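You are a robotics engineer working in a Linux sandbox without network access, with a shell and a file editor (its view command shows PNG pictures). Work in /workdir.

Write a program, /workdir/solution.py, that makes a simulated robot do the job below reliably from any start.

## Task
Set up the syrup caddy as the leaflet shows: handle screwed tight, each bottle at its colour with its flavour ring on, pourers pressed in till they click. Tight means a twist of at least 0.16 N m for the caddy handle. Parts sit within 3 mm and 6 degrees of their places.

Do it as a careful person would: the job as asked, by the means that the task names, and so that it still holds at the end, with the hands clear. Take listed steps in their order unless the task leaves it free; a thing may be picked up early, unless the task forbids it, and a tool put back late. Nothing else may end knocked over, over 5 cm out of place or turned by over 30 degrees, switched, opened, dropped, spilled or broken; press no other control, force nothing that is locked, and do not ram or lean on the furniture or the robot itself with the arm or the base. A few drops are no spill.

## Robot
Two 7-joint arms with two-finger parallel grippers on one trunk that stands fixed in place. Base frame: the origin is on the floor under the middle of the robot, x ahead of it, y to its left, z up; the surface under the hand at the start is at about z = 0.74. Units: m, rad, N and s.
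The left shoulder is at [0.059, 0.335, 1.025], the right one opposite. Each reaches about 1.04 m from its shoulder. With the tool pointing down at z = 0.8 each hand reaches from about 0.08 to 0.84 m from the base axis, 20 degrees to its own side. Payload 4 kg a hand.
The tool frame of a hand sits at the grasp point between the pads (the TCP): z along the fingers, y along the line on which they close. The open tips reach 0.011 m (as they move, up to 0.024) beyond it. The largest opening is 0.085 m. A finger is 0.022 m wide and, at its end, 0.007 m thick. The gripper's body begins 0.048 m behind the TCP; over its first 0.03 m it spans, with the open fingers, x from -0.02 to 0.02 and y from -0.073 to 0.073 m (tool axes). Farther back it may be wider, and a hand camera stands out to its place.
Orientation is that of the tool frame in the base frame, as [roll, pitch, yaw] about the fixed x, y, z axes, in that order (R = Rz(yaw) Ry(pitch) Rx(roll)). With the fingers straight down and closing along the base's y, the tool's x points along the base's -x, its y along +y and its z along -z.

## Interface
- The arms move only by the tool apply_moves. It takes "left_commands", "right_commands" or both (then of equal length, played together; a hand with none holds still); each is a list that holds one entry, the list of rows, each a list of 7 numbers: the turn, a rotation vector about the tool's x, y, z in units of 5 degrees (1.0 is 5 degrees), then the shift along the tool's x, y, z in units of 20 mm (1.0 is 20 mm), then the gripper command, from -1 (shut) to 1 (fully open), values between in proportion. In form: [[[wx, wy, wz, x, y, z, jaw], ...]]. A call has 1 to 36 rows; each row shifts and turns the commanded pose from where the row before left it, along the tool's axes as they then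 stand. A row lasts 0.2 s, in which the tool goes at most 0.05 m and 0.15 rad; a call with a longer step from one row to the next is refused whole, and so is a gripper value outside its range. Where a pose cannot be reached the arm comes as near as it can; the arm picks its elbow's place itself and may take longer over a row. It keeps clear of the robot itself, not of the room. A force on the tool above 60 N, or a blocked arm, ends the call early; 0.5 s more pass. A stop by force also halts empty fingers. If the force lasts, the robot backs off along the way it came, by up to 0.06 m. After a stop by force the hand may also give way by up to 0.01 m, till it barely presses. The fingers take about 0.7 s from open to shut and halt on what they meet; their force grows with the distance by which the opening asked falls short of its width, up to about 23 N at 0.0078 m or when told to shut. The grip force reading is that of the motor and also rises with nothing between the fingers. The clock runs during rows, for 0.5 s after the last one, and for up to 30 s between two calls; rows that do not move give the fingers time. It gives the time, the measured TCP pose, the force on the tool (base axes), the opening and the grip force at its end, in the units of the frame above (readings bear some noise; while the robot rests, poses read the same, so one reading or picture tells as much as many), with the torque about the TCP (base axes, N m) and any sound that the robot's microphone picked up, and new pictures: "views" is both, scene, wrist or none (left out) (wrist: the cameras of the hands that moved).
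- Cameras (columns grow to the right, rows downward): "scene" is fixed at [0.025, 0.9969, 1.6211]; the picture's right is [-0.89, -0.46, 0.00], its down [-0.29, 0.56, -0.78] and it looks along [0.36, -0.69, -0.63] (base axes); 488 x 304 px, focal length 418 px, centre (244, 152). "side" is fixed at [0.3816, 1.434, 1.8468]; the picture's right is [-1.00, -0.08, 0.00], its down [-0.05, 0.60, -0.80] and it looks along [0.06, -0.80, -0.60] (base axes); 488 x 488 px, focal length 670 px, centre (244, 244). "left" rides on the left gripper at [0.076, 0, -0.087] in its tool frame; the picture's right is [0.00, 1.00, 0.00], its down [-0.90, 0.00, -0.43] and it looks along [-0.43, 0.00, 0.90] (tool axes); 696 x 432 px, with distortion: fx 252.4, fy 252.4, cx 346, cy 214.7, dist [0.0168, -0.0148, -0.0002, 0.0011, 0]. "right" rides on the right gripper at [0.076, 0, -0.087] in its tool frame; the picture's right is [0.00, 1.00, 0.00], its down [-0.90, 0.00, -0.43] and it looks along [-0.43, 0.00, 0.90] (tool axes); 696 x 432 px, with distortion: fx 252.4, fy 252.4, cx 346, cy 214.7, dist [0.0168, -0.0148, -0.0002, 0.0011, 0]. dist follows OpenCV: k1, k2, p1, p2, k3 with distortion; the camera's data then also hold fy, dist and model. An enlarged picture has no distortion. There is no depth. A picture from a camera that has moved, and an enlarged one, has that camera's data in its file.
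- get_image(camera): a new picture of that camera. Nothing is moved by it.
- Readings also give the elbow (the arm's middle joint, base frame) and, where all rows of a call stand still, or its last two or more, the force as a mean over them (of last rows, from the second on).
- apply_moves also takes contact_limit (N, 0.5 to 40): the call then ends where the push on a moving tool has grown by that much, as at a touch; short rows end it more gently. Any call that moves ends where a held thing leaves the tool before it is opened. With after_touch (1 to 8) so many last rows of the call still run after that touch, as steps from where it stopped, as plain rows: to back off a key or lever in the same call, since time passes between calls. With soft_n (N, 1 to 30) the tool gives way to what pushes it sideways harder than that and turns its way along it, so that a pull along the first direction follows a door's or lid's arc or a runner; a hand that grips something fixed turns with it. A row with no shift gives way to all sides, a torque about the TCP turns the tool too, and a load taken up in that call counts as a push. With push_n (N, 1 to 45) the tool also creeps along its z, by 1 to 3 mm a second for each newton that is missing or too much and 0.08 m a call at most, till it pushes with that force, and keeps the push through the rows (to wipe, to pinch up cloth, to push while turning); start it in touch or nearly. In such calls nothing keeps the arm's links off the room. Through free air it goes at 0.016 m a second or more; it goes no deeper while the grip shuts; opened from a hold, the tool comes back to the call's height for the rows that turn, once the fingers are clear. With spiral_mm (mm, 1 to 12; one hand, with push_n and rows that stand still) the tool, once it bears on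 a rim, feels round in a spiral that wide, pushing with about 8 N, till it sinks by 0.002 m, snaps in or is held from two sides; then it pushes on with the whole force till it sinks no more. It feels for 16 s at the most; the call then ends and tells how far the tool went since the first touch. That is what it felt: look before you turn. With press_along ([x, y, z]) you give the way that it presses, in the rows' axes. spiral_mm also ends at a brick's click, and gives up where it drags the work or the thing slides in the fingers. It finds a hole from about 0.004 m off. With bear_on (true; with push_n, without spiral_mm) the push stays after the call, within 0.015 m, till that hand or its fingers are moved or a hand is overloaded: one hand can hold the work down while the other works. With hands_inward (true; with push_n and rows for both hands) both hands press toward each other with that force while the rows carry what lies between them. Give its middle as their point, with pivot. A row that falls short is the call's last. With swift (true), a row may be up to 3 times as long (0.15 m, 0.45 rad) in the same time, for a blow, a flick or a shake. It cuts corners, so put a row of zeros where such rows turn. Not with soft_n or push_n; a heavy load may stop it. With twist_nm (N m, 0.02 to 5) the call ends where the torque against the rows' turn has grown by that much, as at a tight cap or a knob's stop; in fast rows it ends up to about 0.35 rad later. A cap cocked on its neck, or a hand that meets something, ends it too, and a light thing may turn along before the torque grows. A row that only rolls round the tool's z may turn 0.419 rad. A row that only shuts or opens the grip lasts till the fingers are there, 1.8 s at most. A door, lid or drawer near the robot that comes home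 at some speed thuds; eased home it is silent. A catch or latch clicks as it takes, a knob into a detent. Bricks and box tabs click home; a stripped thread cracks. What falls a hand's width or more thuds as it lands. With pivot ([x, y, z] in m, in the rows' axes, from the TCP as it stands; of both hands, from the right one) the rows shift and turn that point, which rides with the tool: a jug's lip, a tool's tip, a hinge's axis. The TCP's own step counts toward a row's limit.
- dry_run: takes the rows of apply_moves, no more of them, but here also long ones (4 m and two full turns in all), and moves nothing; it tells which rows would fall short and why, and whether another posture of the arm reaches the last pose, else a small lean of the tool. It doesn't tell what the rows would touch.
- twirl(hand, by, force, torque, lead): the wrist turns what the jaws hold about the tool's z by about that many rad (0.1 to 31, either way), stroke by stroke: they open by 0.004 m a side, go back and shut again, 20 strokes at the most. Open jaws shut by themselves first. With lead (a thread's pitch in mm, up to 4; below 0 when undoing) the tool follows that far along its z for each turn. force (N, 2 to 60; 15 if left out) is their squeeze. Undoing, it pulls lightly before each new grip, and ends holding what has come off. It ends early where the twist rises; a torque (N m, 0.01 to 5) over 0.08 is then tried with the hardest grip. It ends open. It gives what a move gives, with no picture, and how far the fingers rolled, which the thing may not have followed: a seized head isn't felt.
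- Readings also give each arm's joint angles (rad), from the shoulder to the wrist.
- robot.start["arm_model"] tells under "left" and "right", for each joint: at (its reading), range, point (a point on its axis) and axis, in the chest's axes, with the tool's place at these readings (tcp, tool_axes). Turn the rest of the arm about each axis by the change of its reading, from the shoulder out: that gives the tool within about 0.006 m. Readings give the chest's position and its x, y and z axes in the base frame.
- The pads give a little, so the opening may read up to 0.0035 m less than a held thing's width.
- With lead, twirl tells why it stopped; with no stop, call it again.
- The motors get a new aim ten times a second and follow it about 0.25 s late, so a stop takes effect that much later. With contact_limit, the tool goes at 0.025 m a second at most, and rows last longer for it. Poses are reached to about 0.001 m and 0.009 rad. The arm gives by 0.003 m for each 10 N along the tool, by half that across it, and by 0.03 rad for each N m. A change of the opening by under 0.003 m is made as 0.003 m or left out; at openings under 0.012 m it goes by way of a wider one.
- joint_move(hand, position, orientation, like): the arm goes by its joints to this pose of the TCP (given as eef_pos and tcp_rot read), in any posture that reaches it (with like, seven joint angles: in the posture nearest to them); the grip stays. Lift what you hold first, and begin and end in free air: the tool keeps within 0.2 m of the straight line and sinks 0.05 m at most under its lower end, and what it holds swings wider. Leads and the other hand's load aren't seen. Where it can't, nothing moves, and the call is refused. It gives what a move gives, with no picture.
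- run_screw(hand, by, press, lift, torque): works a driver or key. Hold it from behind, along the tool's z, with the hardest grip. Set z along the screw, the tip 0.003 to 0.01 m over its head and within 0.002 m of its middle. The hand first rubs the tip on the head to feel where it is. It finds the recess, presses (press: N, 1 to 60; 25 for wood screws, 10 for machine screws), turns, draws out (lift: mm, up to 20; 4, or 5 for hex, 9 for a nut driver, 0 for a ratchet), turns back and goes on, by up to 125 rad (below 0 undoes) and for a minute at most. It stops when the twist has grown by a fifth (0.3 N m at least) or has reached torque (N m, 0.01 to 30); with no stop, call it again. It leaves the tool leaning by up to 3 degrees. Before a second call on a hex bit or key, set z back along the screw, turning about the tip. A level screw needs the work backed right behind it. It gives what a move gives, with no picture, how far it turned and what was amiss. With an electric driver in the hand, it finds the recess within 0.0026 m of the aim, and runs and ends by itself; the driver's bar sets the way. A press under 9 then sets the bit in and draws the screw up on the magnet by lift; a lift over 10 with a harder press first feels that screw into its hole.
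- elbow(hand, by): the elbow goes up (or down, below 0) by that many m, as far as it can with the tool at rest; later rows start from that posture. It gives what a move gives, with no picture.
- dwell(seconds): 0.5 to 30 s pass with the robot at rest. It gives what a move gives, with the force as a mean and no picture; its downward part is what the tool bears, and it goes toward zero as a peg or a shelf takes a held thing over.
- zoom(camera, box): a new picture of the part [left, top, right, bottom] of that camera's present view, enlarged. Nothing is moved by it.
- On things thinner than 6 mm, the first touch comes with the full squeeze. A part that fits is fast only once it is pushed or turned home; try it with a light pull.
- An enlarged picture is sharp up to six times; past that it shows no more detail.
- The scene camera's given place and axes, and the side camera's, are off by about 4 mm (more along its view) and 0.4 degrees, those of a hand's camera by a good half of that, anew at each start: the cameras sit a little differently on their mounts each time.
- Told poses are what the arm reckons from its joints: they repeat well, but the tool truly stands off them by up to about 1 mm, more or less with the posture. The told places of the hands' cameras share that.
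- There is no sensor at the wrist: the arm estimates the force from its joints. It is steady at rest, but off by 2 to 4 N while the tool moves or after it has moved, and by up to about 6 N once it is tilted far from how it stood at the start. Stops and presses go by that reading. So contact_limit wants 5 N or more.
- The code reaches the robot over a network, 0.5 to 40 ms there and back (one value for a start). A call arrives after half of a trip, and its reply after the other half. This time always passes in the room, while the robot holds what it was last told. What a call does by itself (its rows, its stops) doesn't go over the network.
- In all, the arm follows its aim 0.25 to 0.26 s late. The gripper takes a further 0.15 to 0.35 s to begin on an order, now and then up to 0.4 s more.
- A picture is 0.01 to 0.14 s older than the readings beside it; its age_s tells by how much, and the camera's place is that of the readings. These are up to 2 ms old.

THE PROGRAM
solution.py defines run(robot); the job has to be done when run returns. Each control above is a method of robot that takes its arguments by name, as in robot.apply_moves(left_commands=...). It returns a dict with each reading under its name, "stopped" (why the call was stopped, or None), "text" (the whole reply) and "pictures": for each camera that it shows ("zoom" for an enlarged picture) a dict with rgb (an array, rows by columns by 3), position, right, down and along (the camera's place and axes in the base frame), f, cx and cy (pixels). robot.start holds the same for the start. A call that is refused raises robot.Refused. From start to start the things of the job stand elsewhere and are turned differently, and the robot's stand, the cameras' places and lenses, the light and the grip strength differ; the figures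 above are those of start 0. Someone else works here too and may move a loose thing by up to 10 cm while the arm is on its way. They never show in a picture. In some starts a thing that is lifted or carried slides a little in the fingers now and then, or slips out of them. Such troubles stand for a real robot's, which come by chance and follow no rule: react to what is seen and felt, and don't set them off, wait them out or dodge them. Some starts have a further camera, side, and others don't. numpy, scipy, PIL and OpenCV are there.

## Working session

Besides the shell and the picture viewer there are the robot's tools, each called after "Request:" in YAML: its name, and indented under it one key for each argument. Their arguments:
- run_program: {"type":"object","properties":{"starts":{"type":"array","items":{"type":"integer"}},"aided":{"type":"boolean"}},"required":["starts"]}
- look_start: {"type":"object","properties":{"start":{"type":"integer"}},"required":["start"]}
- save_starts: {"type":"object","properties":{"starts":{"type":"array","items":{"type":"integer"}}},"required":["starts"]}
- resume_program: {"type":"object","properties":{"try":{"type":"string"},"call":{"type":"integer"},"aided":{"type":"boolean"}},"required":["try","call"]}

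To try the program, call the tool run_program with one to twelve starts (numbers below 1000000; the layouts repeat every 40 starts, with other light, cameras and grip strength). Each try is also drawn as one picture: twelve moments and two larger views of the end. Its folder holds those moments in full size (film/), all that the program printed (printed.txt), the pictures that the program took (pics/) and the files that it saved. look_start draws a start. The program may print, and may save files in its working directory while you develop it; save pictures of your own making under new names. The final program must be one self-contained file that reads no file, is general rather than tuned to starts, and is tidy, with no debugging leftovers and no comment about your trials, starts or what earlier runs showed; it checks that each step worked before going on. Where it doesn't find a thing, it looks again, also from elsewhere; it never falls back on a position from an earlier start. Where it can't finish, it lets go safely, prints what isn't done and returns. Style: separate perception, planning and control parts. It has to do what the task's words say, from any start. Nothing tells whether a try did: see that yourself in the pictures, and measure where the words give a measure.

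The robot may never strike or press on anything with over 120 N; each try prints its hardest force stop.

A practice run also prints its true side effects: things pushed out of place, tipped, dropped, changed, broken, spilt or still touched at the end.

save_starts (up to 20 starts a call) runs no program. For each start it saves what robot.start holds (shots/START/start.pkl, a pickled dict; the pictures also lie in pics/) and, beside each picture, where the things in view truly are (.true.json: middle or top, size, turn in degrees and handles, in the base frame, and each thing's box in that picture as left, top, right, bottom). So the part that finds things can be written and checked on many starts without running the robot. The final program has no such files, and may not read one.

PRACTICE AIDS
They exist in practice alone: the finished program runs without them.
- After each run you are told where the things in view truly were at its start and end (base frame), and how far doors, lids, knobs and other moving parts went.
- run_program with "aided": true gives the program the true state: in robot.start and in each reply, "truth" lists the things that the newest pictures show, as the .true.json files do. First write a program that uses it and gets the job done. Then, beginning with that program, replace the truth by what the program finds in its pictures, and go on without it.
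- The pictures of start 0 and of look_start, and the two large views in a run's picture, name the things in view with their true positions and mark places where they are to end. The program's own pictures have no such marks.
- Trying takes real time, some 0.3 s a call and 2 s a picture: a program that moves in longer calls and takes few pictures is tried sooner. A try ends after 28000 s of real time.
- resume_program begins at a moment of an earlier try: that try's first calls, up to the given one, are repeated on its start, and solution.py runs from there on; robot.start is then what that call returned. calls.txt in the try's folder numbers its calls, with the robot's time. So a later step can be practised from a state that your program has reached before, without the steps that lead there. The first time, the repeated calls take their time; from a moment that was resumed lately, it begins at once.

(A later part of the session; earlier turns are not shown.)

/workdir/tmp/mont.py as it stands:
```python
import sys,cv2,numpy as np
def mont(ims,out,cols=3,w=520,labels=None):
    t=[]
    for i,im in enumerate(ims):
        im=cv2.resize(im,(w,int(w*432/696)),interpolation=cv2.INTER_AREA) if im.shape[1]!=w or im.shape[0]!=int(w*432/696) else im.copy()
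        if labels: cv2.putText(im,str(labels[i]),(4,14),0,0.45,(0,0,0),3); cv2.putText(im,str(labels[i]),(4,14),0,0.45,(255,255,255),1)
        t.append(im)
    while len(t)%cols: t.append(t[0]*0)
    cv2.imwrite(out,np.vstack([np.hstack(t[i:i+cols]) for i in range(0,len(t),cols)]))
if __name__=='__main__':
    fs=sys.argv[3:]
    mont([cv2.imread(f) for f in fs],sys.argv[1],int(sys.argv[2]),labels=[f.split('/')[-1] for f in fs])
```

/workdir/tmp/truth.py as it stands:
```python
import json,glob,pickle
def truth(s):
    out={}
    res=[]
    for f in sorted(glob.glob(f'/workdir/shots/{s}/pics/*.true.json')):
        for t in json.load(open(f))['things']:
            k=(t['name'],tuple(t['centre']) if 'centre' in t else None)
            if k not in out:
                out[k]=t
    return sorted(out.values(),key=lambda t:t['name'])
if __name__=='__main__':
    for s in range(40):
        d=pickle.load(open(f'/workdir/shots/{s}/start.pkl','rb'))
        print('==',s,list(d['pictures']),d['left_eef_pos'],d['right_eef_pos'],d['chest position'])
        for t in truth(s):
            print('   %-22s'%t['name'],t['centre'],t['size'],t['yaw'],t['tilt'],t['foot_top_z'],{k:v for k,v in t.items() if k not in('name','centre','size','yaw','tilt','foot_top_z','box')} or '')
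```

```bash
cd /workdir; cat src/40_hand.py src/41_scout.py
```

```text
# ======================================================================================
# Control
# ======================================================================================

SIDES = ("left", "right")
FULL_OPENING = 0.085
TOUCH, PRESS = 7, 26
WIDE_BOX = [128, 0, 568, 273]
PADS_BOX = [176, 218, 516, 429]


class Trouble(Exception):
    """A step did not go as planned."""


class Refusal(Trouble):
    """The robot would not take a call."""


class Missing(Trouble):
    """A part is nowhere to be seen."""


@dataclass
class Load:
    """A part in the fingers, and its pose in the tool frame."""

    name: str
    model: Model
    grip: Grip
    in_hand: np.ndarray


class Hand:
    """One arm with its gripper and its camera, as the robot's controls offer them."""

    def __init__(self, robot, readings, side):
        self.robot, self.readings, self.side = robot, readings, side
        self.opening, self.load, self.clicks = FULL_OPENING, None, 0
        picture = robot.start["pictures"][side]
        self.gains, self.mount = [white_balance(picture["rgb"])], np.eye(4)
        self.lens = picture["f"], np.array([picture["cx"], picture["cy"]]), np.array(picture["rgb"].shape[1::-1])
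        self.camera = inverse(self.pose) @ View(picture, np.ones(3)).pose

    @property
    def pose(self):
        axes = Rotation.from_euler("xyz", self.readings[f"{self.side}_tcp_rot"]).as_matrix()
        return frame(self.readings[f"{self.side}_eef_pos"], axes)

    @property
    def joints(self):
        return np.array(self.readings[f"{self.side}_joint angles"])

    @property
    def width(self):
        return self.readings[f"{self.side}_grip_width"]

    @property
    def shape(self):
        if self.load:
            return laden_hand(self.load.grip.width, self.load.model, self.load.in_hand)
        return empty_hand(round(self.width, 3))

    def _call(self, control, **arguments):
        try:
            reply = getattr(self.robot, control)(**arguments)
        except self.robot.Refused as refusal:
            raise Refusal(f"{control} was refused: {refusal}") from None
        self.readings.update(reply)
        self.clicks += bool(re.search(r"heard:.*(snap|click)", reply["text"]))
        return reply

    def _play(self, rows, **options):
        jaw = float(np.clip(2 * self.opening / FULL_OPENING - 1, -1, 1))
        commands = [[[float(value) for value in row] + [jaw] for row in rows]]
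        return self._call("apply_moves", **{f"{self.side}_commands": commands}, **options)

    def _rows(self, target, step, swing):
        start = self.pose
        spin, shift = turn_vector(start[:3, :3].T @ target[:3, :3]), target[:3, 3] - start[:3, 3]
        count = int(np.clip(np.ceil(max(np.linalg.norm(shift) / step, np.linalg.norm(spin) / swing)), 1, 36))
        return [np.r_[spin / count / rad(5), shift / count / 0.02 @ start[:3, :3] @ turn(spin * i / count)]
                for i in range(count)]

    def travel(self, pose, joints):
        reply = self._call("joint_move", hand=self.side, position=pose[:3, 3].tolist(), like=joints.tolist(),
                           orientation=Rotation.from_matrix(pose[:3, :3]).as_euler("xyz").tolist())
        if reply["stopped"] or gap(self.pose, pose)[0] > 0.01:
            raise Trouble(f"the arm did not arrive: {reply['stopped']}")

    def push(self, target, step, limit=None):
        """Go straight toward a pose until the force has grown by the limit."""
        return self._play(self._rows(target, step, 0.1), **({"contact_limit": limit} if limit else {}))

    def slide(self, target, step=0.02, limit=None, tolerance=0.002):
        """Go straight to a pose, or else back again; with a load it is the load's foot that counts."""
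        start, point, stops = self.pose, self.load.in_hand[:3, 3] if self.load else np.zeros(3), 0
        for moves in range(5):
            miss = place(target, point) - place(self.pose, point)
            distance, turned = np.linalg.norm(miss), gap(self.pose, target)[1] < 0.015
            if distance < tolerance and turned or stops == 2 or moves == 4:
                break
            aim = shifted(self.pose, 0.7 * miss) if moves and distance < 0.003 and turned else target
            stops += bool(self.push(aim, step, limit)["stopped"])
        if distance > tolerance + 0.002:
            self.push(start, step, 2 * TOUCH)
            raise Trouble("the hand was held up on its way")

    def set_opening(self, opening):
        self.opening = opening
        self._play([np.zeros(6)])
        if opening and abs(self.width - opening) > 0.004:
            self._play([np.zeros(6)] * 3)

    def feel_for_hole(self, force):
        """Bear down and feel round in a spiral till the held part sinks in."""
        return self._play([np.zeros(6)] * 5, push_n=force, spiral_mm=4, press_along=(-self.pose[2, :3]).tolist())

    def run_down(self, torque):
        return self._call("twirl", hand=self.side, by=30, force=15, torque=torque, lead=1.0)

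    def twist(self, torque):
        """Roll on about the tool's axis, bearing down; true if that ended where the torque had grown by so much."""
        return "torque" in (self._play([0.3 * np.eye(6)[2]] * 30, push_n=15, twist_nm=torque)["stopped"] or "")

    def picture(self, box):
        return self._call("zoom", camera=self.side, box=[int(edge) for edge in box])["pictures"]["zoom"]

    def view_of(self, picture):
        """A view from a picture that was taken in the hand's present pose."""
        fingers = Solid.union(gripper_blocks(self.width)).at(self.pose)
        return View(picture, np.median(self.gains, axis=0), self.mount, fingers)

    def wide_view(self):
        """A view of the table; the first few, which cover all of it, set the colour balance."""
        picture = self.picture(WIDE_BOX)
        if len(self.gains) < 5:
            self.gains.append(white_balance(picture["rgb"]))
        return self.view_of(picture)

    def close_view(self, points, margin):
        """An enlarged view that holds the points and a margin about them."""
        focal, centre, size = self.lens
        local = place(inverse(self.pose @ self.camera), points)
        depth = np.maximum(local[:, 2:], 0.03)
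        pixels, border = centre + focal * local[:, :2] / depth, focal * margin / depth
        low, high = np.clip((pixels - border).min(0), 0, size), np.clip((pixels + border).max(0), 0, size)
        half = size / 2 * np.clip(((high - low) / size).max(), 1 / 6, 0.98)
        middle = np.clip((low + high) / 2, half, size - half)
        return self.view_of(self.picture(np.r_[middle - half, middle + half]))

    def calibrate(self):
        """Find how the camera sits on the hand from a picture of the open pads."""
        self.set_opening(FULL_OPENING)
        self.mount = np.eye(4)
        self.mount = camera_mount(self.view_of(self.picture(PADS_BOX)), self.pose)


class Mover:
    """Moves the arms about the scene on planned ways, one at a time."""

    def __init__(self, hands, planner):
        self.hands, self.planner = hands, planner

    def other(self, hand):
        return next(other for other in self.hands.values() if other is not hand)

    def space(self, hand):
        other = self.other(hand)
        return self.planner.space(hand.side, other=self.planner.arms[other.side].solid(other.joints))

    def is_at(self, hand, joints):
        tools = self.planner.arms[hand.side].forward(np.array([hand.joints, joints]))[0]
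        return np.abs(hand.joints - joints).max() < 0.4 and np.less(gap(*tools), (0.004, 0.02)).all()

    def is_parked(self, hand):
        return self.is_at(hand, self.planner.homes[hand.side])

    def rise(self, hand):
        """Feel the way up a little from a place low over the table."""
        if hand.pose[2, 3] < TABLE_Z + 0.2:
            hand.push(shifted(hand.pose, 0.04 * Z), 0.005, TOUCH + 2)

    def withdraw(self, hand):
        """Come out from among the things into free air."""
        for _ in range(2):
            way = self.space(hand).corridor(hand.pose, hand.joints, hand.shape)
            if way:
                hand.slide(way[0])
                break
            self.rise(hand)

    def _travel(self, hand, joints, pose=None, splits=2):
        """One straight joint move; where the robot refuses it, it is made in halves."""
        pose = self.planner.arms[hand.side].forward(joints[None])[0][0] if pose is None else pose
        try:
            hand.travel(pose, joints)
        except Refusal:
            if not splits:
                raise
            self._travel(hand, (hand.joints + joints) / 2, None, splits - 1)
            self._travel(hand, joints, pose, splits - 1)

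    def _route(self, hand, joints, pose=None):
        if self.is_at(hand, joints):
            return
        self.withdraw(hand)
        upright = hand.load.in_hand if hand.load and hand.load.model.kind == "bottle" else None
        route = self.space(hand).route(hand.joints, joints, hand.shape, self.planner.homes[hand.side], upright)
        if route is None:
            raise Trouble("no free way was found for the arm")
        for posture in route[:-1]:
            self._travel(hand, posture)
        self._travel(hand, joints, pose)

    def park(self, hand):
        self._route(hand, self.planner.homes[hand.side])

    def go(self, hand, pose, joints):
        self.park(self.other(hand))
        self._route(hand, joints, pose)


LIKELY, GLIMPSED, SEEN, SURE = 0.2, 0.33, 0.42, 0.62
SURVEY = [(-0.05, 0.10, 10, 15), (0.12, 0.16, 25, 28), (0.12, 0.32, -20, 28), (-0.05, 0.32, -30, 18)]
NEAR_EDGE_SURVEY = [(-0.2, 0.42, -40, 15), (-0.2, 0.12, 0, 12)]
WORK_AREA, WHOLE_TABLE = (0.4, 0.52), (0.4, 0.65)


class Scout:
    """Takes the hands' cameras to where they are needed, and keeps the scene up to date."""

    def __init__(self, hands, scene, planner, mover):
        self.hands, self.scene, self.planner, self.mover = hands, scene, planner, mover
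        self.surveys = 0

    def _aim(self, point, distance, bearing, tilt, sides=SIDES, **options):
        """Bring a free hand's camera to bear on a point; the hand that is out already is preferred."""
        free = {side: (hand.joints, round(hand.width, 3), 0.8 * self.mover.is_parked(hand))
                for side, hand in self.hands.items() if not hand.load and side in sides}
        for scale in (1.0, 1.25, 1.5):
            found = self.planner.viewpoint(point, scale * distance, rad(bearing), rad(tilt), free, **options)
            if found:
                self.mover.go(self.hands[found[0]], *found[1:])
                return self.hands[found[0]]
        raise Trouble("no viewpoint was found")

    def _survey(self):
        """Wide views of the whole table; each survey looks from somewhat other ways."""
        views, swing = [], (0, 30, -30)[self.surveys % 3]
        for side, sign in zip(SIDES, (1, -1)):
            for x, y, bearing, tilt in SURVEY + NEAR_EDGE_SURVEY * (self.surveys > 0):
                point = self.scene.origin + (x, sign * y, 0.03)
                with contextlib.suppress(Trouble):
                    views.append(self._aim(point, 0.38, sign * (bearing + swing), tilt, [side]).wide_view())
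        self.surveys += 1
        self._check_fixtures(views)
        return views

    def _find_caddy(self, start_views):
        views = start_views
        for x, y in ((0.55, 0.15), (0.55, -0.15), (0.65, 0.0), (0.45, 0.0)):
            caddy = find_fixture(CADDY, views[-2:], (0.58, 0.03), (0.2, 0.3), 0.008)
            if caddy.match > SEEN:
                return caddy
            views = views + [self._aim(np.array([x, y, TABLE_Z]), 0.42, 0, 15).wide_view()]
        raise Trouble("the caddy was not found")

    def _check_fixtures(self, views):
        """Find again those of the large things that the views show to be gone from their places."""
        for name, thing in list(self.scene.things.items()):
            near = [view for view in views if view.sees_past_hand(place(thing.pose, thing.model.skin)).mean() > 0.6]
            if name not in PARTS and near:
                found = followed(thing, near, self.scene.around(name))
                if found.match < SURE:
                    heading = heading_of(thing.pose[:3, 0])
                    found = best_of([found, find_fixture(thing.model, near, thing.middle, 0.12, 0.008, heading)])
                if found.match > SEEN:
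                    self.scene.update(name, found)

    def _leads(self, name, views, centre, reach, wanted=1):
        """The likely poses of a part, best first."""
        model = POURER_BODY if PARTS[name] is POURER else PARTS[name]
        points = self.scene.search_points(name, centre, reach)
        return [Thing(PARTS[name], lead.pose, lead.match)
                for lead in find_parts(model, views, points, self.scene.around(name), wanted)
                if lead.match > LIKELY and not self.scene.is_another(name, lead)]

    def take_stock(self, start_views):
        """Find everything on the table, and have a closer look at what is not plain."""
        self.scene.furnish(self._find_caddy(start_views))
        views = self._survey()
        for name, (model, offset) in FIXTURES.items():
            self.scene.things[name] = find_fixture(model, views, self.scene.origin + offset, (0.08, 0.1), 0.01)
        self.scene.flavours = label_order(self.scene.things["caddy"], views)
        views += start_views
        for name in PARTS:
            if name not in self.scene.things:
                alike = [other for other in PARTS if PARTS[other] is PARTS[name]]
                self.scene.things.update(zip(alike, self._leads(name, views, self.scene.origin, WORK_AREA, len(alike))))
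        for name in sorted(PARTS, key=lambda name: (PARTS[name].kind != "bottle", PARTS[name] is POURER)):
            if name not in self.scene.things or self.scene.things[name].match < SURE:
                with contextlib.suppress(Trouble):
                    self.locate(name, views)

    def _close_look(self, name, lead):
        """Fit a part to close views from two sides, in doubt from three."""
        views, around = [], self.scene.around(name)
        found = Thing(POURER_BODY if lead.model is POURER else lead.model, lead.pose)
        for bearing in (35, -35, 0):
            points = place(found.pose, lead.model.hull)
            hand = self._aim(points.mean(0), 0.21 + lead.model.radius / 2, bearing, 36, ignore=name,
                             apart_from=[view.eye for view in views])
            views.append(hand.close_view(points, 0.03))
            if len(views) > 1:
                found = refound(found, views, around)
                if not LIKELY < found.match < SURE:
                    break
        if found.match < SEEN:
            return found
        found = levelled(found, self.scene.level_under(found.middle), views, around)
        return with_spout(found, views, around) if lead.model is POURER else found

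    def _follow_up(self, name, leads):
        """Look closely at one lead after the other, till the part is found."""
        for lead in leads[:3]:
            self.scene.suspect = lead
            try:
                found = self._close_look(name, lead)
            finally:
                self.scene.suspect = None
            if found.match > SEEN and not self.scene.is_another(name, found):
                self.scene.update(name, found)
                return True
        return False

    def look_round(self, point):
        views = [self._aim(point, 0.36, bearing, 22).wide_view() for bearing in (-40, 40)]
        self._check_fixtures(views)
        return views

    def look_at_caddy(self):
        return self.look_round(self.scene.things["caddy"].middle)

    def _search(self, name, views, mounted):
        """Lists of leads to a part: where it was, then near there, then all over the table."""
        known = self.scene.things
        if name in known:
            yield [known[name]]
            if self.scene.on_caddy(name):
                self.look_at_caddy()
                yield [known[name]]
        if mounted:
            return
        if views:
            yield self._leads(name, views, self.scene.origin, WORK_AREA)
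        if name in known:
            spot = np.r_[known[name].middle[:2], TABLE_Z + 0.03]
            yield self._leads(name, self.look_round(spot), spot, 0.17)
        for _ in range(2):
            yield self._leads(name, self._survey(), self.scene.origin, WHOLE_TABLE)

    def locate(self, name, views=None, mounted=False):
        """A part as a close look shows it; one that is mounted fast is only looked for on the caddy."""
        if not any(self._follow_up(name, leads) for leads in self._search(name, views, mounted)):
            raise Missing(f"the {name} was not found")
        return self.scene.things[name]
```

```bash
cd /workdir; cat src/42_handler.py src/50_job.py
```

```text
EMPTY, OVERRUN = 0.003, 0.016
ENOUGH_OUTLINE = 50


def seating_pose(tool, in_hand, socket):
    """The tool pose, near the given one, that puts a held part on its socket's seat."""
    axes = (tool @ in_hand)[:3, :3]
    axes = swing_to(axes[:, 2], socket.pose[:3, 2]) @ axes
    if socket.keyed and abs(heading_of(socket.pose[:3, :3].T @ axes[:, 0])) < rad(12):
        axes = socket.pose[:3, :3]
    return frame(socket.pose[:3, 3], axes) @ inverse(in_hand)


class Handler:
    """Picks parts up and puts them down, looking and feeling at each stage."""

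    def __init__(self, hands, scene, planner, mover, scout):
        self.hands, self.scene, self.planner, self.mover, self.scout = hands, scene, planner, mover, scout

    def check_hold(self, hand):
        """A part that has left the fingers is noted as being on the table under them."""
        load = hand.load
        if hand.width < EMPTY:
            below = np.r_[place(hand.pose @ load.in_hand, load.model.middle)[:2], TABLE_Z]
            self.scene.things[load.name], hand.load = Thing(load.model, frame(below)), None
            raise Trouble(f"the {load.name} slipped out of the fingers")

    def glance(self, hand, name):
        """A part as it shows from where the hand is, or None if its place is out of view."""
        believed = self.scene.things[name]
        view = hand.close_view(place(believed.pose, believed.model.hull), 0.012)
        views = facing([view], believed.model, believed.pose)
        return followed(believed, views, self.scene.around(name)) if views else None

    def _keep_sight(self, hand, name):
        found = self.glance(hand, name)
        if found and found.match < GLIMPSED:
            raise Trouble(f"the {name} is no longer where it was")
        if found:
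            self.scene.update(name, found)

    def _reach(self, name, visit, opening):
        """Go to a part, see that it is still there, and lower the fingers to it."""
        hand, grip = self.hands[visit.side], visit.grip
        planned = place(self.scene.things[name].pose, grip.height * Z)
        self.mover.withdraw(hand)
        hand.set_opening(opening)
        self.mover.go(hand, visit.outer, visit.joints)
        if gap(visit.outer, visit.pose)[0] > visit.rise + 0.02:
            self._keep_sight(hand, name)
        hand.slide(shifted(visit.pose, visit.rise * Z), limit=TOUCH + 2)
        self._keep_sight(hand, name)
        pose = shifted(visit.pose, place(self.scene.things[name].pose, grip.height * Z) - planned)
        hand.slide(shifted(pose, visit.rise * Z), tolerance=0.001)
        hand.slide(pose, 0.005, TOUCH, tolerance=0.001)
        return hand

    def shove(self, name):
        """Push a part that cannot be grasped where it lies a little way toward the open."""
        plan = self.planner.shoving(name)
        if plan:
            visit, push = plan
            hand = self._reach(name, visit, 0.0)
            start, thing = hand.pose, self.scene.things[name]
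            hand.push(shifted(start, push), 0.003, TOUCH)
            way = hand.pose[:3, 3] - start[:3, 3]
            thing.pose = shifted(thing.pose, way)
            hand.slide(shifted(hand.pose, visit.rise * Z - 0.2 * way), 0.01)

    def take_hold(self, name, visit):
        """Shut the fingers on a part, and check that they have met it."""
        grip = visit.grip
        hand = self._reach(name, visit, grip.width + JAW_PLAY)
        hand.set_opening(0.0)
        if not grip.fits(hand.width):
            hand.set_opening(grip.width + JAW_PLAY)
            raise Trouble(f"the fingers missed the {name}")
        return hand

    def pick(self, name, visit):
        """Take hold of a part and lift it; the shutting fingers have centred it between them."""
        hand = self.take_hold(name, visit)
        thing = self.scene.things.pop(name)
        in_hand = inverse(hand.pose) @ thing.pose
        held_at = place(in_hand, visit.grip.height * Z) * (1, 0, 1)
        axes = swing_to(in_hand[:3, 2], unit(in_hand[:3, 2] * (1, 0, 1))) @ in_hand[:3, :3]
        hand.load = Load(name, thing.model, visit.grip, frame(held_at - visit.grip.height * axes[:, 2], axes))
        hand.slide(shifted(hand.pose, visit.rise * Z), 0.01)
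        self._sight_load(hand)
        return hand

    def release(self, hand, grip, rise):
        hand.set_opening(grip.width + JAW_PLAY)
        hand.slide(shifted(hand.pose, rise * Z), 0.01)

    def let_go(self, hand, rise):
        """Leave the held part where it is and rise from it."""
        load, hand.load = hand.load, None
        self.scene.things[load.name] = Thing(load.model, hand.pose @ load.in_hand)
        self.release(hand, load.grip, rise)

    def _sight_load(self, hand):
        """Measure how the part lies in the fingers."""
        self.check_hold(hand)
        load = hand.load
        view = hand.close_view(place(hand.pose @ load.in_hand, load.model.hull), 0.012)
        self.check_hold(hand)
        if load.model is POURER and 0.002 < COLLAR - hand.width < COLLAR_GIVE:
            view = view.widened(hand.pose, COLLAR, hand.width)
        in_hand, match = fit_held(load.model, load.in_hand, hand.pose, view, self.scene.around())
        if match > GLIMPSED:
            load.in_hand = in_hand

    def _sight_past_load(self, hand, name):
        """A thing as it shows past the laden fingers, how much of its outline they leave free, and the eye."""
        thing, load = self.scene.things[name], hand.load
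        view = hand.close_view(place(thing.pose, thing.model.skin), 0.004)
        around = Solid.union([self.scene.around(name), load.model.solid.at(hand.pose @ load.in_hand)])
        return followed(thing, [view], around), Probes(thing.model, thing.pose, view, around).weight.sum(), view.eye

    def _sight_caddy(self, hand, socket):
        """Measure where the caddy stands from where the laden hand is; false if it does not show there.

        Where it is hidden, the part on it next to the socket tells its place across the line of sight.
        """
        caddy, shown, _ = self._sight_past_load(hand, "caddy")
        if shown < ENOUGH_OUTLINE:
            name = self.scene.rider_near(socket.pose[:3, 3])
            if not name:
                return False
            rider, _, eye = self._sight_past_load(hand, name)
            across = unit(np.cross(Z, rider.middle - eye))
            shift = across * (across @ (rider.middle - self.scene.things[name].middle))
            caddy = Thing(CADDY, shifted(self.scene.things["caddy"].pose, shift), rider.match)
        if caddy.match > SEEN:
            self.scene.update("caddy", caddy)
        return caddy.match > SEEN

    def _lower(self, hand, seated):
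        """Go down till the part bears on something, and tell how far it then is above its seat."""
        for _ in range(3):
            start = hand.pose[2, 3]
            hand.push(shifted(hand.pose, (seated[2, 3] - OVERRUN - start) * Z), 0.002, TOUCH)
            if hand.pose[2, 3] - seated[2, 3] < 0.004 or start - hand.pose[2, 3] < 0.001:
                break
        self.check_hold(hand)
        return hand.pose[2, 3] - seated[2, 3]

    def _insert(self, hand, socket):
        """Line the part up over its socket and lower it onto the seat, feeling for the hole if need be.

        A pourer is then pressed, and is only seated if it clicks.
        """
        seated, clicks = seating_pose(hand.pose, hand.load.in_hand, socket), hand.clicks
        hand.slide(shifted(seated, (socket.depth + 0.006) * Z), 0.005, TOUCH, tolerance=0.0007)
        left = self._lower(hand, seated)
        if left > 0.6 * socket.depth > 0:
            hand.feel_for_hole(9)
            left = self._lower(hand, seated)
        bears = 0.003 - OVERRUN < left < 0.6 * socket.depth
        if bears and socket.keyed:
            self.press(hand)
        return hand.clicks > clicks if socket.keyed else bears or not socket.depth

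    def _seat(self, hand, visit, find_socket, wary):
        """Close in on a socket and seat the part; false where what is seen calls for a new plan."""
        for tries in range(4):
            self._sight_load(hand)
            if find_socket().depth and not hand.load.grip.fits(hand.width):
                raise Trouble(f"the {hand.load.name} has slid in the fingers")
            if find_socket().depth and not self._sight_caddy(hand, find_socket()) and wary:
                self.mover.withdraw(hand)
                self.scout.look_at_caddy()
                return False
            seated = seating_pose(visit.pose, hand.load.in_hand, find_socket())
            if np.greater(gap(seated, visit.pose), (0.015, rad(15))).any():
                return False
            if not tries:
                hand.slide(shifted(seated, visit.rise * Z), 0.01, TOUCH + 2)
            elif self._insert(hand, find_socket()):
                return True
            else:
                hand.slide(shifted(hand.pose, (seated[2, 3] + visit.rise - hand.pose[2, 3]) * Z), 0.01)
        raise Trouble(f"the {hand.load.name} would not go in")

    def put(self, hand, find_socket):
        """Carry the held part to a socket and seat it there; the fingers stay shut."""
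        for plans in range(5):
            visit = self.planner.placing(hand.side, hand.load, find_socket(), hand.joints)
            if not visit:
                break
            self.mover.go(hand, visit.outer, visit.joints)
            if self._seat(hand, visit, find_socket, wary=plans < 2):
                return visit
        raise Trouble(f"no way was found to put the {hand.load.name} in its place")

    def press(self, hand):
        hand.push(shifted(hand.pose, -0.025 * Z), 0.0007, PRESS)

    def back_off(self, hand):
        """Open fingers that carry nothing, and rise a little, feeling the way."""
        if not hand.load and not hand.opening:
            hand.set_opening(min(hand.width + JAW_PLAY, FULL_OPENING))
        self.mover.rise(hand)
        if hand.load:
            self.check_hold(hand)

    def set_down(self, hand):
        """Leave a held part safely on the bare table."""
        if not hand.load:
            return
        name = hand.load.name
        for lying in (True, False) if hand.load.model.kind in ("handle", "pourer") else (False, True):
            for socket in self.planner.free_spots(name, hand.pose[:3, 3], lying):
                if hand.load and self.planner.placing(hand.side, hand.load, socket, hand.joints):
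                    with contextlib.suppress(Trouble):
                        self.let_go(hand, self.put(hand, lambda: socket).rise + 0.02)
        if hand.load:
            self._set_down_anyhow(hand)

    def _set_down_anyhow(self, hand):
        """Lower a part over a bare spot with the fingers pointing down, however it hangs in them."""
        load = hand.load
        with contextlib.suppress(Trouble):
            self.mover.park(hand)
            for socket in self.planner.free_spots(load.name, hand.pose[:3, 3], True)[:1]:
                way = place(socket.pose, load.model.middle) - place(hand.pose @ load.in_hand, load.model.middle)
                hand.slide(shifted(hand.pose, way * (1, 1, 0)), limit=TOUCH + 2)
        hand.push(shifted(hand.pose, (TABLE_Z - hand.pose[2, 3]) * Z), 0.01, TOUCH)
        self.let_go(hand, 0.05)


# ======================================================================================
# The job
# ======================================================================================

TRIES = 6
OFF_SEAT, ON_SEAT, SPOUT_TOLERANCE = 0.007, 0.002, rad(2.5)
RUN_DOWN_TORQUE, TIGHT_TORQUE = 0.12, 0.32


def seat_error(thing, socket):
    """How far a part is beside its seat and above it, or endless values if it leans."""
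    offset = thing.pose[:3, 3] - socket.pose[:3, 3]
    return (np.linalg.norm(offset[:2]), abs(offset[2])) if tilt_of(thing.pose) < rad(8) else (np.inf, np.inf)


def spout_error(thing, socket):
    """The angle by which a part has to be turned on its seat."""
    return socket.keyed * wrapped(heading_of(socket.pose[:3, 0]) - heading_of(thing.pose[:3, 0]))


class Job:
    """The leaflet's steps in their order, each checked and tried again where it failed."""

    def __init__(self, robot):
        readings, start = dict(robot.start), robot.start
        chest = frame(start["chest position"], np.array(start["chest axes"]).T)
        self.hands = {side: Hand(robot, readings, side) for side in SIDES}
        self.scene = Scene()
        self.planner = Planner({side: Arm(start["arm_model"][side], chest) for side in SIDES}, self.scene)
        self.mover = Mover(self.hands, self.planner)
        self.scout = Scout(self.hands, self.scene, self.planner, self.mover)
        self.handler = Handler(self.hands, self.scene, self.planner, self.mover, self.scout)
        self.start_pictures = start["pictures"]
        self.fast, self.pourers, self.done = set(), {}, set()

    def open_steps(self):
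        """The steps that are not done yet; the inner cups come before the outer ones."""
        order = [self.scene.flavours[cup] for cup in (1, 2, 0, 3)]
        steps = [("handle", None), *itertools.product(("bottle", "ring", "pourer"), order)]
        return [step for step in steps if step not in self.done]

    def do(self):
        for hand in self.hands.values():
            hand.calibrate()
        self.scout.take_stock([hand.view_of(self.start_pictures[side]) for side, hand in self.hands.items()])
        for name in [name for name in PARTS if name in self.scene.things and self.scene.against_caddy(name)]:
            self._persist(self._move_off, name)
        self._work_through()
        for _ in range(2):
            self._review()
            if not self.open_steps():
                break
            self._work_through()

    def _work_through(self):
        for kind, flavour in self.open_steps():
            before = {"ring": "bottle", "pourer": "ring"}.get(kind)
            if (not before or (before, flavour) in self.done) and self._persist(self._advance, kind, flavour):
                self.done.add((kind, flavour))

    def _review(self):
        """Look over the whole caddy; steps whose parts do not show in their places are opened again."""
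        views = self.scout.look_at_caddy()
        for kind, flavour in list(self.done):
            name = self._name(kind, flavour)
            found = followed(self.scene.things[name], views, self.scene.around(name))
            if found.match < GLIMPSED or max(seat_error(found, self.scene.socket(kind, flavour))) > OFF_SEAT:
                self.done.remove((kind, flavour))

    def _persist(self, attempt, *arguments):
        """Repeat an attempt till it finds nothing more to do, or has failed too often; true in the first case."""
        failures, finished = 0, False
        for _ in range(2 * TRIES):
            try:
                finished = attempt(*arguments)
            except Trouble as trouble:
                print(f"Setback: {trouble}")
                failures += TRIES if isinstance(trouble, Missing) else 1
                self.planner.variety = 0.4 * failures
                self.make_safe()
            if finished or failures >= TRIES:
                break
        self.planner.variety = 0.0
        return finished

    def _move_off(self, name):
        """Move a part away from the caddy while no bottle bars the way to it; true once it lies clear."""
        self.scout.locate(name)
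        if self.scene.against_caddy(name):
            self._bring(name, None)
            return False
        return True

    def _name(self, kind, flavour):
        """The part for a step; the pourers are all alike, and the standing, near ones go first."""
        if kind != "pourer":
            return f"{flavour} {kind}" if flavour else kind
        if flavour not in self.pourers:
            free = [name for name in PARTS if PARTS[name] is POURER and name not in self.pourers.values()]
            self.pourers[flavour] = min(free, key=lambda name: (
                (tilt_of(self.scene.things[name].pose) > rad(20), self.scene.things[name].pose[0, 3])
                if name in self.scene.things else (2, 0.0)))
        return self.pourers[flavour]

    def _advance(self, kind, flavour):
        """Look at a part and do the next thing that it needs; true once it needs nothing."""
        name, find_socket = self._name(kind, flavour), functools.partial(self.scene.socket, kind, flavour)
        thing = self.scout.locate(name, mounted=name in self.fast)
        pose, (beside, above) = thing.pose, seat_error(thing, find_socket())
        if above < OFF_SEAT < beside < 0.11:
            self.scout.look_at_caddy()
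            thing.pose = pose
        if max(seat_error(thing, find_socket())) < OFF_SEAT:
            thing.pose = spun(find_socket().pose, -spout_error(thing, find_socket()))
        elif name in self.fast:
            raise Trouble(f"the {name} is fast but not in its place")
        action = self._need(name, find_socket())
        if action:
            hand = action(name, find_socket)
            return not self._need(name, find_socket()) and self._shows_seated(hand, name, find_socket())
        return True

    def _need(self, name, socket):
        """What is to be done next with a part, as far as it is known, or None."""
        thing = self.scene.things[name]
        if name not in self.fast:
            if max(seat_error(thing, socket)) > OFF_SEAT:
                return self._bring
            return {"handle": self._screw_tight, "pourer": self._finish_pourer}.get(thing.model.kind)
        return self._finish_pourer if abs(spout_error(thing, socket)) > SPOUT_TOLERANCE else None

    def _shows_seated(self, hand, name, socket):
        """Whether one picture shows a part right on its seat; it takes two to tell a spout's turn."""
        self.scene.things[name].pose = socket.pose
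        found = not socket.keyed and self.handler.glance(hand, name)
        return bool(found) and found.match > SEEN and max(seat_error(found, socket)) < ON_SEAT

    def _bring(self, name, find_socket):
        """Take a part to its socket, if it has one and can go there, or else to a free spot for a better grasp."""
        thing = self.scene.things[name]
        plan = find_socket and self.planner.transfer(name, [find_socket()])
        for lying in (True,) if thing.model.kind in ("handle", "pourer") else (False, True):
            plan = plan or self.planner.transfer(name, self.planner.free_spots(name, thing.middle, lying))
        if not plan:
            self.handler.shove(name)
            raise Trouble(f"no grasp was found for the {name} where it lay")
        visit, socket = plan
        hand = self.handler.pick(name, visit)
        with self._listening(hand, name):
            visit = self.handler.put(hand, find_socket if socket.depth else lambda: socket)
            self.handler.let_go(hand, visit.rise)
        return hand

    @contextlib.contextmanager
    def _listening(self, hand, name):
        """A pourer that is heard to click while the hand works on it is fast."""
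        clicks = hand.clicks
        try:
            yield
        finally:
            if hand.clicks > clicks and PARTS[name] is POURER:
                self.fast.add(name)

    def _take_from_above(self, name, angle):
        plan = self.planner.twisting(name, angle)
        if not plan:
            raise Trouble(f"the {name} cannot be reached from above")
        return self.handler.take_hold(name, plan[0]), *plan

    def _screw_tight(self, name, _):
        """Run the handle down till it has stopped twice, then twist it till the torque is felt."""
        hand, visit, _ = self._take_from_above(name, 0.0)
        runs = (hand.run_down(RUN_DOWN_TORQUE)["stopped"] for _ in range(6))
        if len(list(itertools.islice(filter(None, runs), 2))) == 2:
            hand.set_opening(0.0)
            if any([hand.twist(TIGHT_TORQUE) for _ in range(2)]):
                self.fast.add(name)
        self.handler.release(hand, visit.grip, 0.04)
        return hand

    def _finish_pourer(self, name, find_socket):
        """Turn the spout toward the labels, and press the pourer in if it has not clicked."""
        hand, visit, angle = self._take_from_above(name, spout_error(self.scene.things[name], find_socket()))
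        thing = self.scene.things[name]
        axis = frame(thing.pose[:3, 3])
        with self._listening(hand, name):
            for part in np.diff(np.linspace(0, angle, 2 + int(abs(angle) / 0.5))):
                motion = spun(axis, part) @ inverse(axis)
                hand.slide(motion @ hand.pose)
                thing.pose = motion @ thing.pose
            if name not in self.fast:
                self.handler.press(hand)
            self.handler.release(hand, visit.grip, visit.rise)
        return hand

    def make_safe(self):
        """Back off, put down what is held, and bring the open hands into free air."""
        for hand in self.hands.values():
            for measure in (self.handler.back_off, self.handler.set_down, self.mover.withdraw):
                with contextlib.suppress(Trouble):
                    measure(hand)

    def finish(self):
        self.make_safe()
        for hand in self.hands.values():
            with contextlib.suppress(Trouble):
                self.mover.park(hand)
        undone = [f"{flavour or 'caddy'} {kind}" for kind, flavour in self.open_steps()]
        print("Not done: " + ", ".join(undone) if undone else "The caddy is set up.")


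def run(robot):
    job = Job(robot)
    try:
        job.do()
    except Trouble as trouble:
        print(trouble)
    finally:
        job.finish()
```

```bash
cd /workdir; cat dev/trace.py; cat dev/pv.py; ls runs/032_start60/fits | tail -40; cat tmp/sub.py
```

```text
# ---------------------------------------------------------------- development tracing
import time as _time, pickle as _pickle, traceback as _tb, os as _os
np.set_printoptions(precision=4, suppress=True, linewidth=220)
_LOG = open('log.txt', 'w'); _S = dict(t=0.0, n=0, truth=[], depth=0, views=[], review=0, troubles=0, wall=_time.time(), where={}, cpu=_time.process_time())
def log(*a): print('%6.1f #%-3d' % (_S['t'], _S['n']), ' ' * _S['depth'], *a, file=_LOG, flush=True)
_H = {'handle': 0.08, 'bottle': 0.058, 'ring': 0.0075, 'pourer': 0.036}
def _tname(m):
    return {'handle': 'caddy handle', 'bottle': m.tone + ' syrup bottle', 'ring': m.tone + ' flavour ring', 'pourer': 'pourer', 'caddy': 'syrup caddy'}.get(m.kind)
def desc(th):
    if th is None: return 'None'
    m = th.model; c = place(th.pose, np.array([0, 0, _H[m.kind]]) if m.kind in _H else np.array([-0.007, 0, 0.022]) * (m.kind == 'caddy'))
    s = '%s/%s m%.2f %s t%.0f h%.0f' % (m.kind, m.tone[:3], th.match, c.round(4), np.degrees(tilt_of(th.pose)), np.degrees(heading_of(th.pose[:3, 0] if tilt_of(th.pose) < 0.2 else th.pose[:3, 2])))
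    tt = [t for t in _S['truth'] if t['name'] == _tname(m)]
    if tt:
        t = min(tt, key=lambda t: np.linalg.norm(c - t['centre'])); s += ' ERR%s t%d y%d' % (((c - t['centre']) * 1e3).round(1), t['tilt'], t['yaw'] + 90)
    return s
class _Abort(Exception): pass
MAX_T, MAX_TROUBLES = 2600, 12
def _moves(rep):
    for t in rep['truth']:
        if t['name'] in ('pourer', 'thumb nut'): continue
        c = np.array(t['centre']); old = _S['where'].get(t['name']); _S['where'][t['name']] = c
        held = any(np.linalg.norm(c - rep[h + '_eef_pos']) < 0.12 for h in SIDES if h + '_eef_pos' in rep)
        if old is not None and np.linalg.norm(c - old) > 0.008 and not held and (c[2] < 0.815 or abs(c[2] - old[2]) < 0.004): log('MOVED', t['name'], old, '->', c, 'tilt', t['tilt'])
class _Proxy:
    def __init__(s, r): s.r, s.start, s.Refused = r, r.start, r.Refused
    def __getattr__(s, k):
        def f(**kw):
            try: rep = getattr(s.r, k)(**kw)
            except s.r.Refused as e: log('REFUSED', k, kw if k != 'apply_moves' else '', e); raise
            _S['n'] += 1; _S['t'] = rep.get('time', _S['t'])
            if rep.get('truth'): _S['truth'] = rep['truth']; _moves(rep)
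            if _S['t'] > MAX_T or _S['troubles'] > MAX_TROUBLES: raise _Abort()
            if k not in ('zoom', 'get_image'):
                h = kw.get('hand') or ('left' if 'left_commands' in kw else 'right')
                extra = [l for l in rep['text'].split('\n') if not l.startswith(('left_', 'right_', 'time:', 'chest', 'left joints', 'right joints', 'stops so far', 'hardest'))]
                opts = {a: b for a, b in kw.items() if a in ('contact_limit', 'push_n', 'spiral_mm', 'twist_nm', 'torque')}
                if extra or opts or VERBOSE:
                    log('.', k[:5], h[0], opts or '', np.array(rep[h + '_eef_pos']), 'F', rep[h + '_contact_force'], 'Tz', rep[h + '_torque'][2], 'w', rep[h + '_grip_width'], rep[h + '_grip_force'], ' | '.join(e.split('; the commanded')[0].replace('the force on the tool changed by as much as was asked', 'touch') for e in extra))
                if k == 'joint_move' and np.abs(np.array(rep[h + '_joint angles']) - kw['like']).max() > 0.3: log('POSTURE', np.array(rep[h + '_joint angles']) - kw['like'])
            return rep
        return f
VERBOSE = False
def _wrap(owner, name, before=None, after=None):
    g = globals() if owner is None else None
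    f = g[name] if g else getattr(owner, name)
    def w(*a, **k):
        t = _time.process_time(); _S['review'] = name == '_review' or _S['review'] and name != '_advance'
        if before: log('>', name, before(*a, **k)); _S['depth'] += 1
        try: r = f(*a, **k)
        except Trouble as e:
            if not getattr(e, 'told', 0): log('!! TROUBLE in', name, e); e.told = 1; _S['troubles'] += 1
            raise
        finally: _S['depth'] -= bool(before)
        if after:
            o = after(r, *a, **k)
            if o is not None: log('=', name, o, '(%.1fs)' % (_time.process_time() - t) if _time.process_time() - t > 1 else '')
        return r
    if g: g[name] = w
    else: setattr(owner, name, w)
def _visit(v):
    if not v: return 'NONE'
    return '%s h%.3f at %s lean %.0f cam%+.1f out %s' % (v.side, v.grip.height, v.pose[:3, 3].round(3), 180 - np.degrees(tilt_of(v.pose)), v.pose[2, 0], (v.outer[:3, 3] - v.pose[:3, 3]).round(3))
def _keep(tag, views, things, around=None):
    """Save the views with their fits for offline work."""
    _os.makedirs('fits', exist_ok=True); rec = dict(tag=tag, truth=_S['truth'], around=around and around.fields, things=[(t.model.kind, t.model.tone, t.pose, t.match) for t in things], views=[v._rec for v in views])
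    _pickle.dump(rec, open('fits/%03d_%s.pkl' % (_S['n'], tag), 'wb'))
_vinit = View.__init__
def _vi(self, picture, gain, mount=np.eye(4), hand=None):
    _vinit(self, picture, gain, mount, hand)
    p = {k: v for k, v in picture.items() if k != 'rgb'}; p['jpg'] = cv2.imencode('.jpg', picture['rgb'], [1, 96])[1]
    self._rec = (p, gain, mount, hand and hand.fields)
View.__init__ = _vi
_wrap(Job, '_advance', lambda s, k, f: '=================== %s %s' % (k, f))
_wrap(Job, '_move_off', lambda s, n: '=================== off ' + n); _wrap(Job, '_screw_tight', lambda *a: ''); _wrap(Job, '_shows_seated', None, lambda r, *a: str(r)); _wrap(Job, '_finish_pourer', lambda s, n, f: '%s %.1f' % (n, np.degrees(spout_error(s.scene.things[n], f())))); _wrap(Job, 'make_safe', lambda s: '')
_wrap(Scout, 'take_stock', lambda *a: '', lambda r, s, v: '\n    '.join([str(s.scene.flavours)] + [n + ' ' + desc(t) for n, t in s.scene.things.items()]))
_wrap(Scout, '_survey', lambda s: '', lambda r, s: (_keep('survey', r, []), len(r))[1]); _wrap(Scout, 'look_round', lambda s, p: p)
_wrap(Scout, '_leads', None, lambda r, s, n, *a: n + ' ' + ' ; '.join('%.2f %s t%.0f' % (t.match, t.middle.round(3), np.degrees(tilt_of(t.pose))) for t in r))
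_wrap(Scout, '_close_look', None, lambda r, s, n, l: n + ' ' + desc(r))
_wrap(None, 'followed', None, lambda r, t, v, a: (_keep('followed', v, [t, r], a), desc(r) + ' d%s' % ((r.middle - t.middle) * 1e3).round(1))[1] if len(v) == 1 or _S['review'] or t.model.kind == 'caddy' else None)
_wrap(None, 'refound', None, lambda r, t, v, a: (_keep('refound', v, [t, r], a), desc(r) if r.match < SURE else None)[1])
_wrap(None, 'fit_held', None, lambda r, m, i, tool, v, a: (_keep('held', [v], [Thing(m, tool @ i), Thing(m, tool @ r[0], r[1]), Thing(CADDY, tool)], a), desc(Thing(m, tool @ r[0], r[1])) + ' d%s %.1fdeg' % (((r[0] - i)[:3, 3] * 1e3).round(1), np.degrees(gap(i, r[0])[1])))[1])
_wrap(Planner, 'transfer', None, lambda r, s, n, k: (_visit(r[0]) + ' -> %s %s' % ('caddy' if r[1].depth else 'TABLE', r[1].pose[:3, 3].round(3))) if r else 'NONE')
_wrap(Planner, 'placing', None, lambda r, *a: _visit(r)); _wrap(Planner, 'twisting', None, lambda r, *a: _visit(r[0]) + ' by %.0f' % np.degrees(r[1]) if r else 'NONE')
_wrap(Space, 'route', None, lambda r, *a: 'NONE' if r is None else None if len(r) == 1 else '%d legs' % len(r))
_wrap(Handler, '_sight_caddy', None, lambda r, s, h, k: None if r else 'False'); _wrap(Handler, '_sight_past_load', None, lambda r, s, h, n: '%s shown %.0f' % (n, r[1]) if r[1] < 50 or n != 'caddy' else None); _wrap(Handler, 'pick', lambda s, n, v: n); _wrap(Handler, 'put', lambda s, h, f: ''); _wrap(Handler, 'set_down', lambda s, h: ''); _wrap(Handler, '_lower', None, lambda r, *a: '%.1f mm' % (r * 1e3)); _wrap(Job, '_review', lambda s: '', lambda r, s: 'done %d' % len(s.done))
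_wrap(Hand, 'travel'); _wrap(Hand, 'slide'); _wrap(Hand, 'calibrate', None, lambda r, s: (s.mount[:3, 3] * 1e3).round(1))
_run = run
def run(robot):
    log('START', _time.strftime('%H:%M:%S'))
    try: _run(_Proxy(robot))
    except _Abort: log('ABORT'); print('ABORT')
    except Exception: log(_tb.format_exc()); raise
    finally: import resource; log('END MB %.0f cpu %.0f wall %.0f' % (resource.getrusage(0).ru_maxrss / 1024, _time.process_time() - _S['cpu'], _time.time() - _S['wall']))
_wrap(Planner, 'shoving', None, lambda r, *a: _visit(r[0]) + ' push %s' % r[1].round(3) if r else 'NONE'); _wrap(Handler, 'shove', lambda s, n: n)
import glob,pickle,sys,time
sys.path.insert(0,'/workdir/tmp')
for _f in sorted(glob.glob('/workdir/src/*.py')): exec(compile(open(_f).read(),_f,'exec'))
from mont import mont
from truth import truth
np.set_printoptions(precision=4,suppress=True,linewidth=200)
STARTS=[42,48,49,51,53,58,64,68,69,72,73,74]
def recs(s): return pickle.load(open(f'/workdir/runs/012_start{s}/recs.pkl','rb'))
def tcp(r,h=None):
    h=h or r['hand']; return frame(r['state'][h+'_eef_pos'],Rotation.from_euler('xyz',r['state'][h+'_tcp_rot']).as_matrix())
def draw(view,things,around=None,img=None,k=1):
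    if img is None:
        img=cv2.cvtColor(np.clip(view.colour*(255/FULL_SCALE),0,255).astype(np.uint8),cv2.COLOR_RGB2BGR)
        if k!=1: img=cv2.resize(img,None,fx=k,fy=k,interpolation=cv2.INTER_CUBIC)
    for m,T in things:
        p=Probes(m,T,view,around)
        if not len(p.points): continue
        _,px,n=p.normals(T)
        for q,nn,s,l,w in zip(px,n,p.sign,p.roles,p.weight):
            c=(0,0,255) if l==2 else (255,0,255) if l else (0,255,0) if s else (255,255,0) if w>0.5 else (255,120,0)
            cv2.circle(img,tuple((((q+0.5)*k-0.5)*8).round().astype(int).tolist()),8,c,-1,cv2.LINE_AA,3)
    return img
def setup(R):
    gain={h:np.median([white_balance(r['rgb']) for r in R if r['hand']==h and r['name'] in('start','survey')],0) for h in('left','right')}
    mount={r['hand']:camera_mount(View(r,gain[r['hand']]),tcp(r)) for r in R if r['name']=='fingers'}
    return lambda r:View(r,gain[r['hand']],mount[r['hand']],Solid.union(gripper_blocks(r['state'][r['hand']+'_grip_width'])).at(tcp(r)))
def tru(R):
    out={}
    for r in R:
        for t in r['truth'] or []: out.setdefault((t['name'],tuple(np.round(t['centre'],2))),t)
    return list(out.values())

MODELS={('handle','brown'):HANDLE,('pourer','black'):POURER,('caddy','label'):CADDY,('pads','black'):CADDY,('leaflet','white'):LEAFLET,('board','wood'):POURER_BOARD,**{('bottle',f):BOTTLES[f] for f in FLAVOURS},**{('ring',f):RINGS[f] for f in FLAVOURS}}
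def load(f):
    r=pickle.load(open(f,'rb')); V=[]
    for p,gain,mount,hand in r['views']:
        p=dict(p); p['rgb']=cv2.imdecode(p['jpg'],1); V.append(View(p,gain,mount,hand and Solid(*hand)))
    return V,[Thing(MODELS[k,t],p,m) for k,t,p,m in r['things']],r['around'] and Solid(*r['around']),r['truth']

def held(f):
    V,T,A,tr=load(f); v=V[0]; tool=T[2].pose
    w=2*abs(place(inverse(tool),v.hand.centres[1])[1])-0.007
    if T[0].model is POURER and 0.002<0.0296-w<0.008: v=v.widened(tool,0.0296,w)
    return v,T,A,tr,w

import re as _re, os as _os
_MOUNTS=pickle.load(open('/workdir/tmp/mounts.pkl','rb')); _load=load
def load(f):
    run=f.split('runs/')[1].split('/')[0]
    if run+'l' not in _MOUNTS: return _load(f)
    old=[np.array(x.split(),float) for x in _re.findall(r'calibrate \[(.*?)\]',open(f'/workdir/runs/{run}/log.txt').read())]
    r=pickle.load(open(f,'rb')); V=[]
    for p,gain,mount,hand in r['views']:
        k=np.argmin([np.linalg.norm(mount[:3,3]*1e3-o) for o in old])
        p=dict(p); p['rgb']=cv2.imdecode(p['jpg'],1); V.append(View(p,gain,_MOUNTS[run+'lr'[k]],hand and Solid(*hand)))
    return V,[Thing(MODELS[k,t],p,m) for k,t,p,m in r['things']],r['around'] and Solid(*r['around']),r['truth']
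725_followed.pkl
729_refound.pkl
733_followed.pkl
737_refound.pkl
743_refound.pkl
769_followed.pkl
769_survey.pkl
774_refound.pkl
780_refound.pkl
782_refound.pkl
787_refound.pkl
789_refound.pkl
815_followed.pkl
815_survey.pkl
820_refound.pkl
822_refound.pkl
827_refound.pkl
830_refound.pkl
836_refound.pkl
839_refound.pkl
844_followed.pkl
849_refound.pkl
854_refound.pkl
858_followed.pkl
863_refound.pkl
869_refound.pkl
871_refound.pkl
896_followed.pkl
896_survey.pkl
901_refound.pkl
903_refound.pkl
909_refound.pkl
912_refound.pkl
918_refound.pkl
944_followed.pkl
944_survey.pkl
948_refound.pkl
953_refound.pkl
958_refound.pkl
960_refound.pkl
def sub(f, a, b):
    f='/workdir/src/'+f; s=open(f).read(); assert s.count(a)==1, (f, a, s.count(a)); open(f,'w').write(s.replace(a,b))
```

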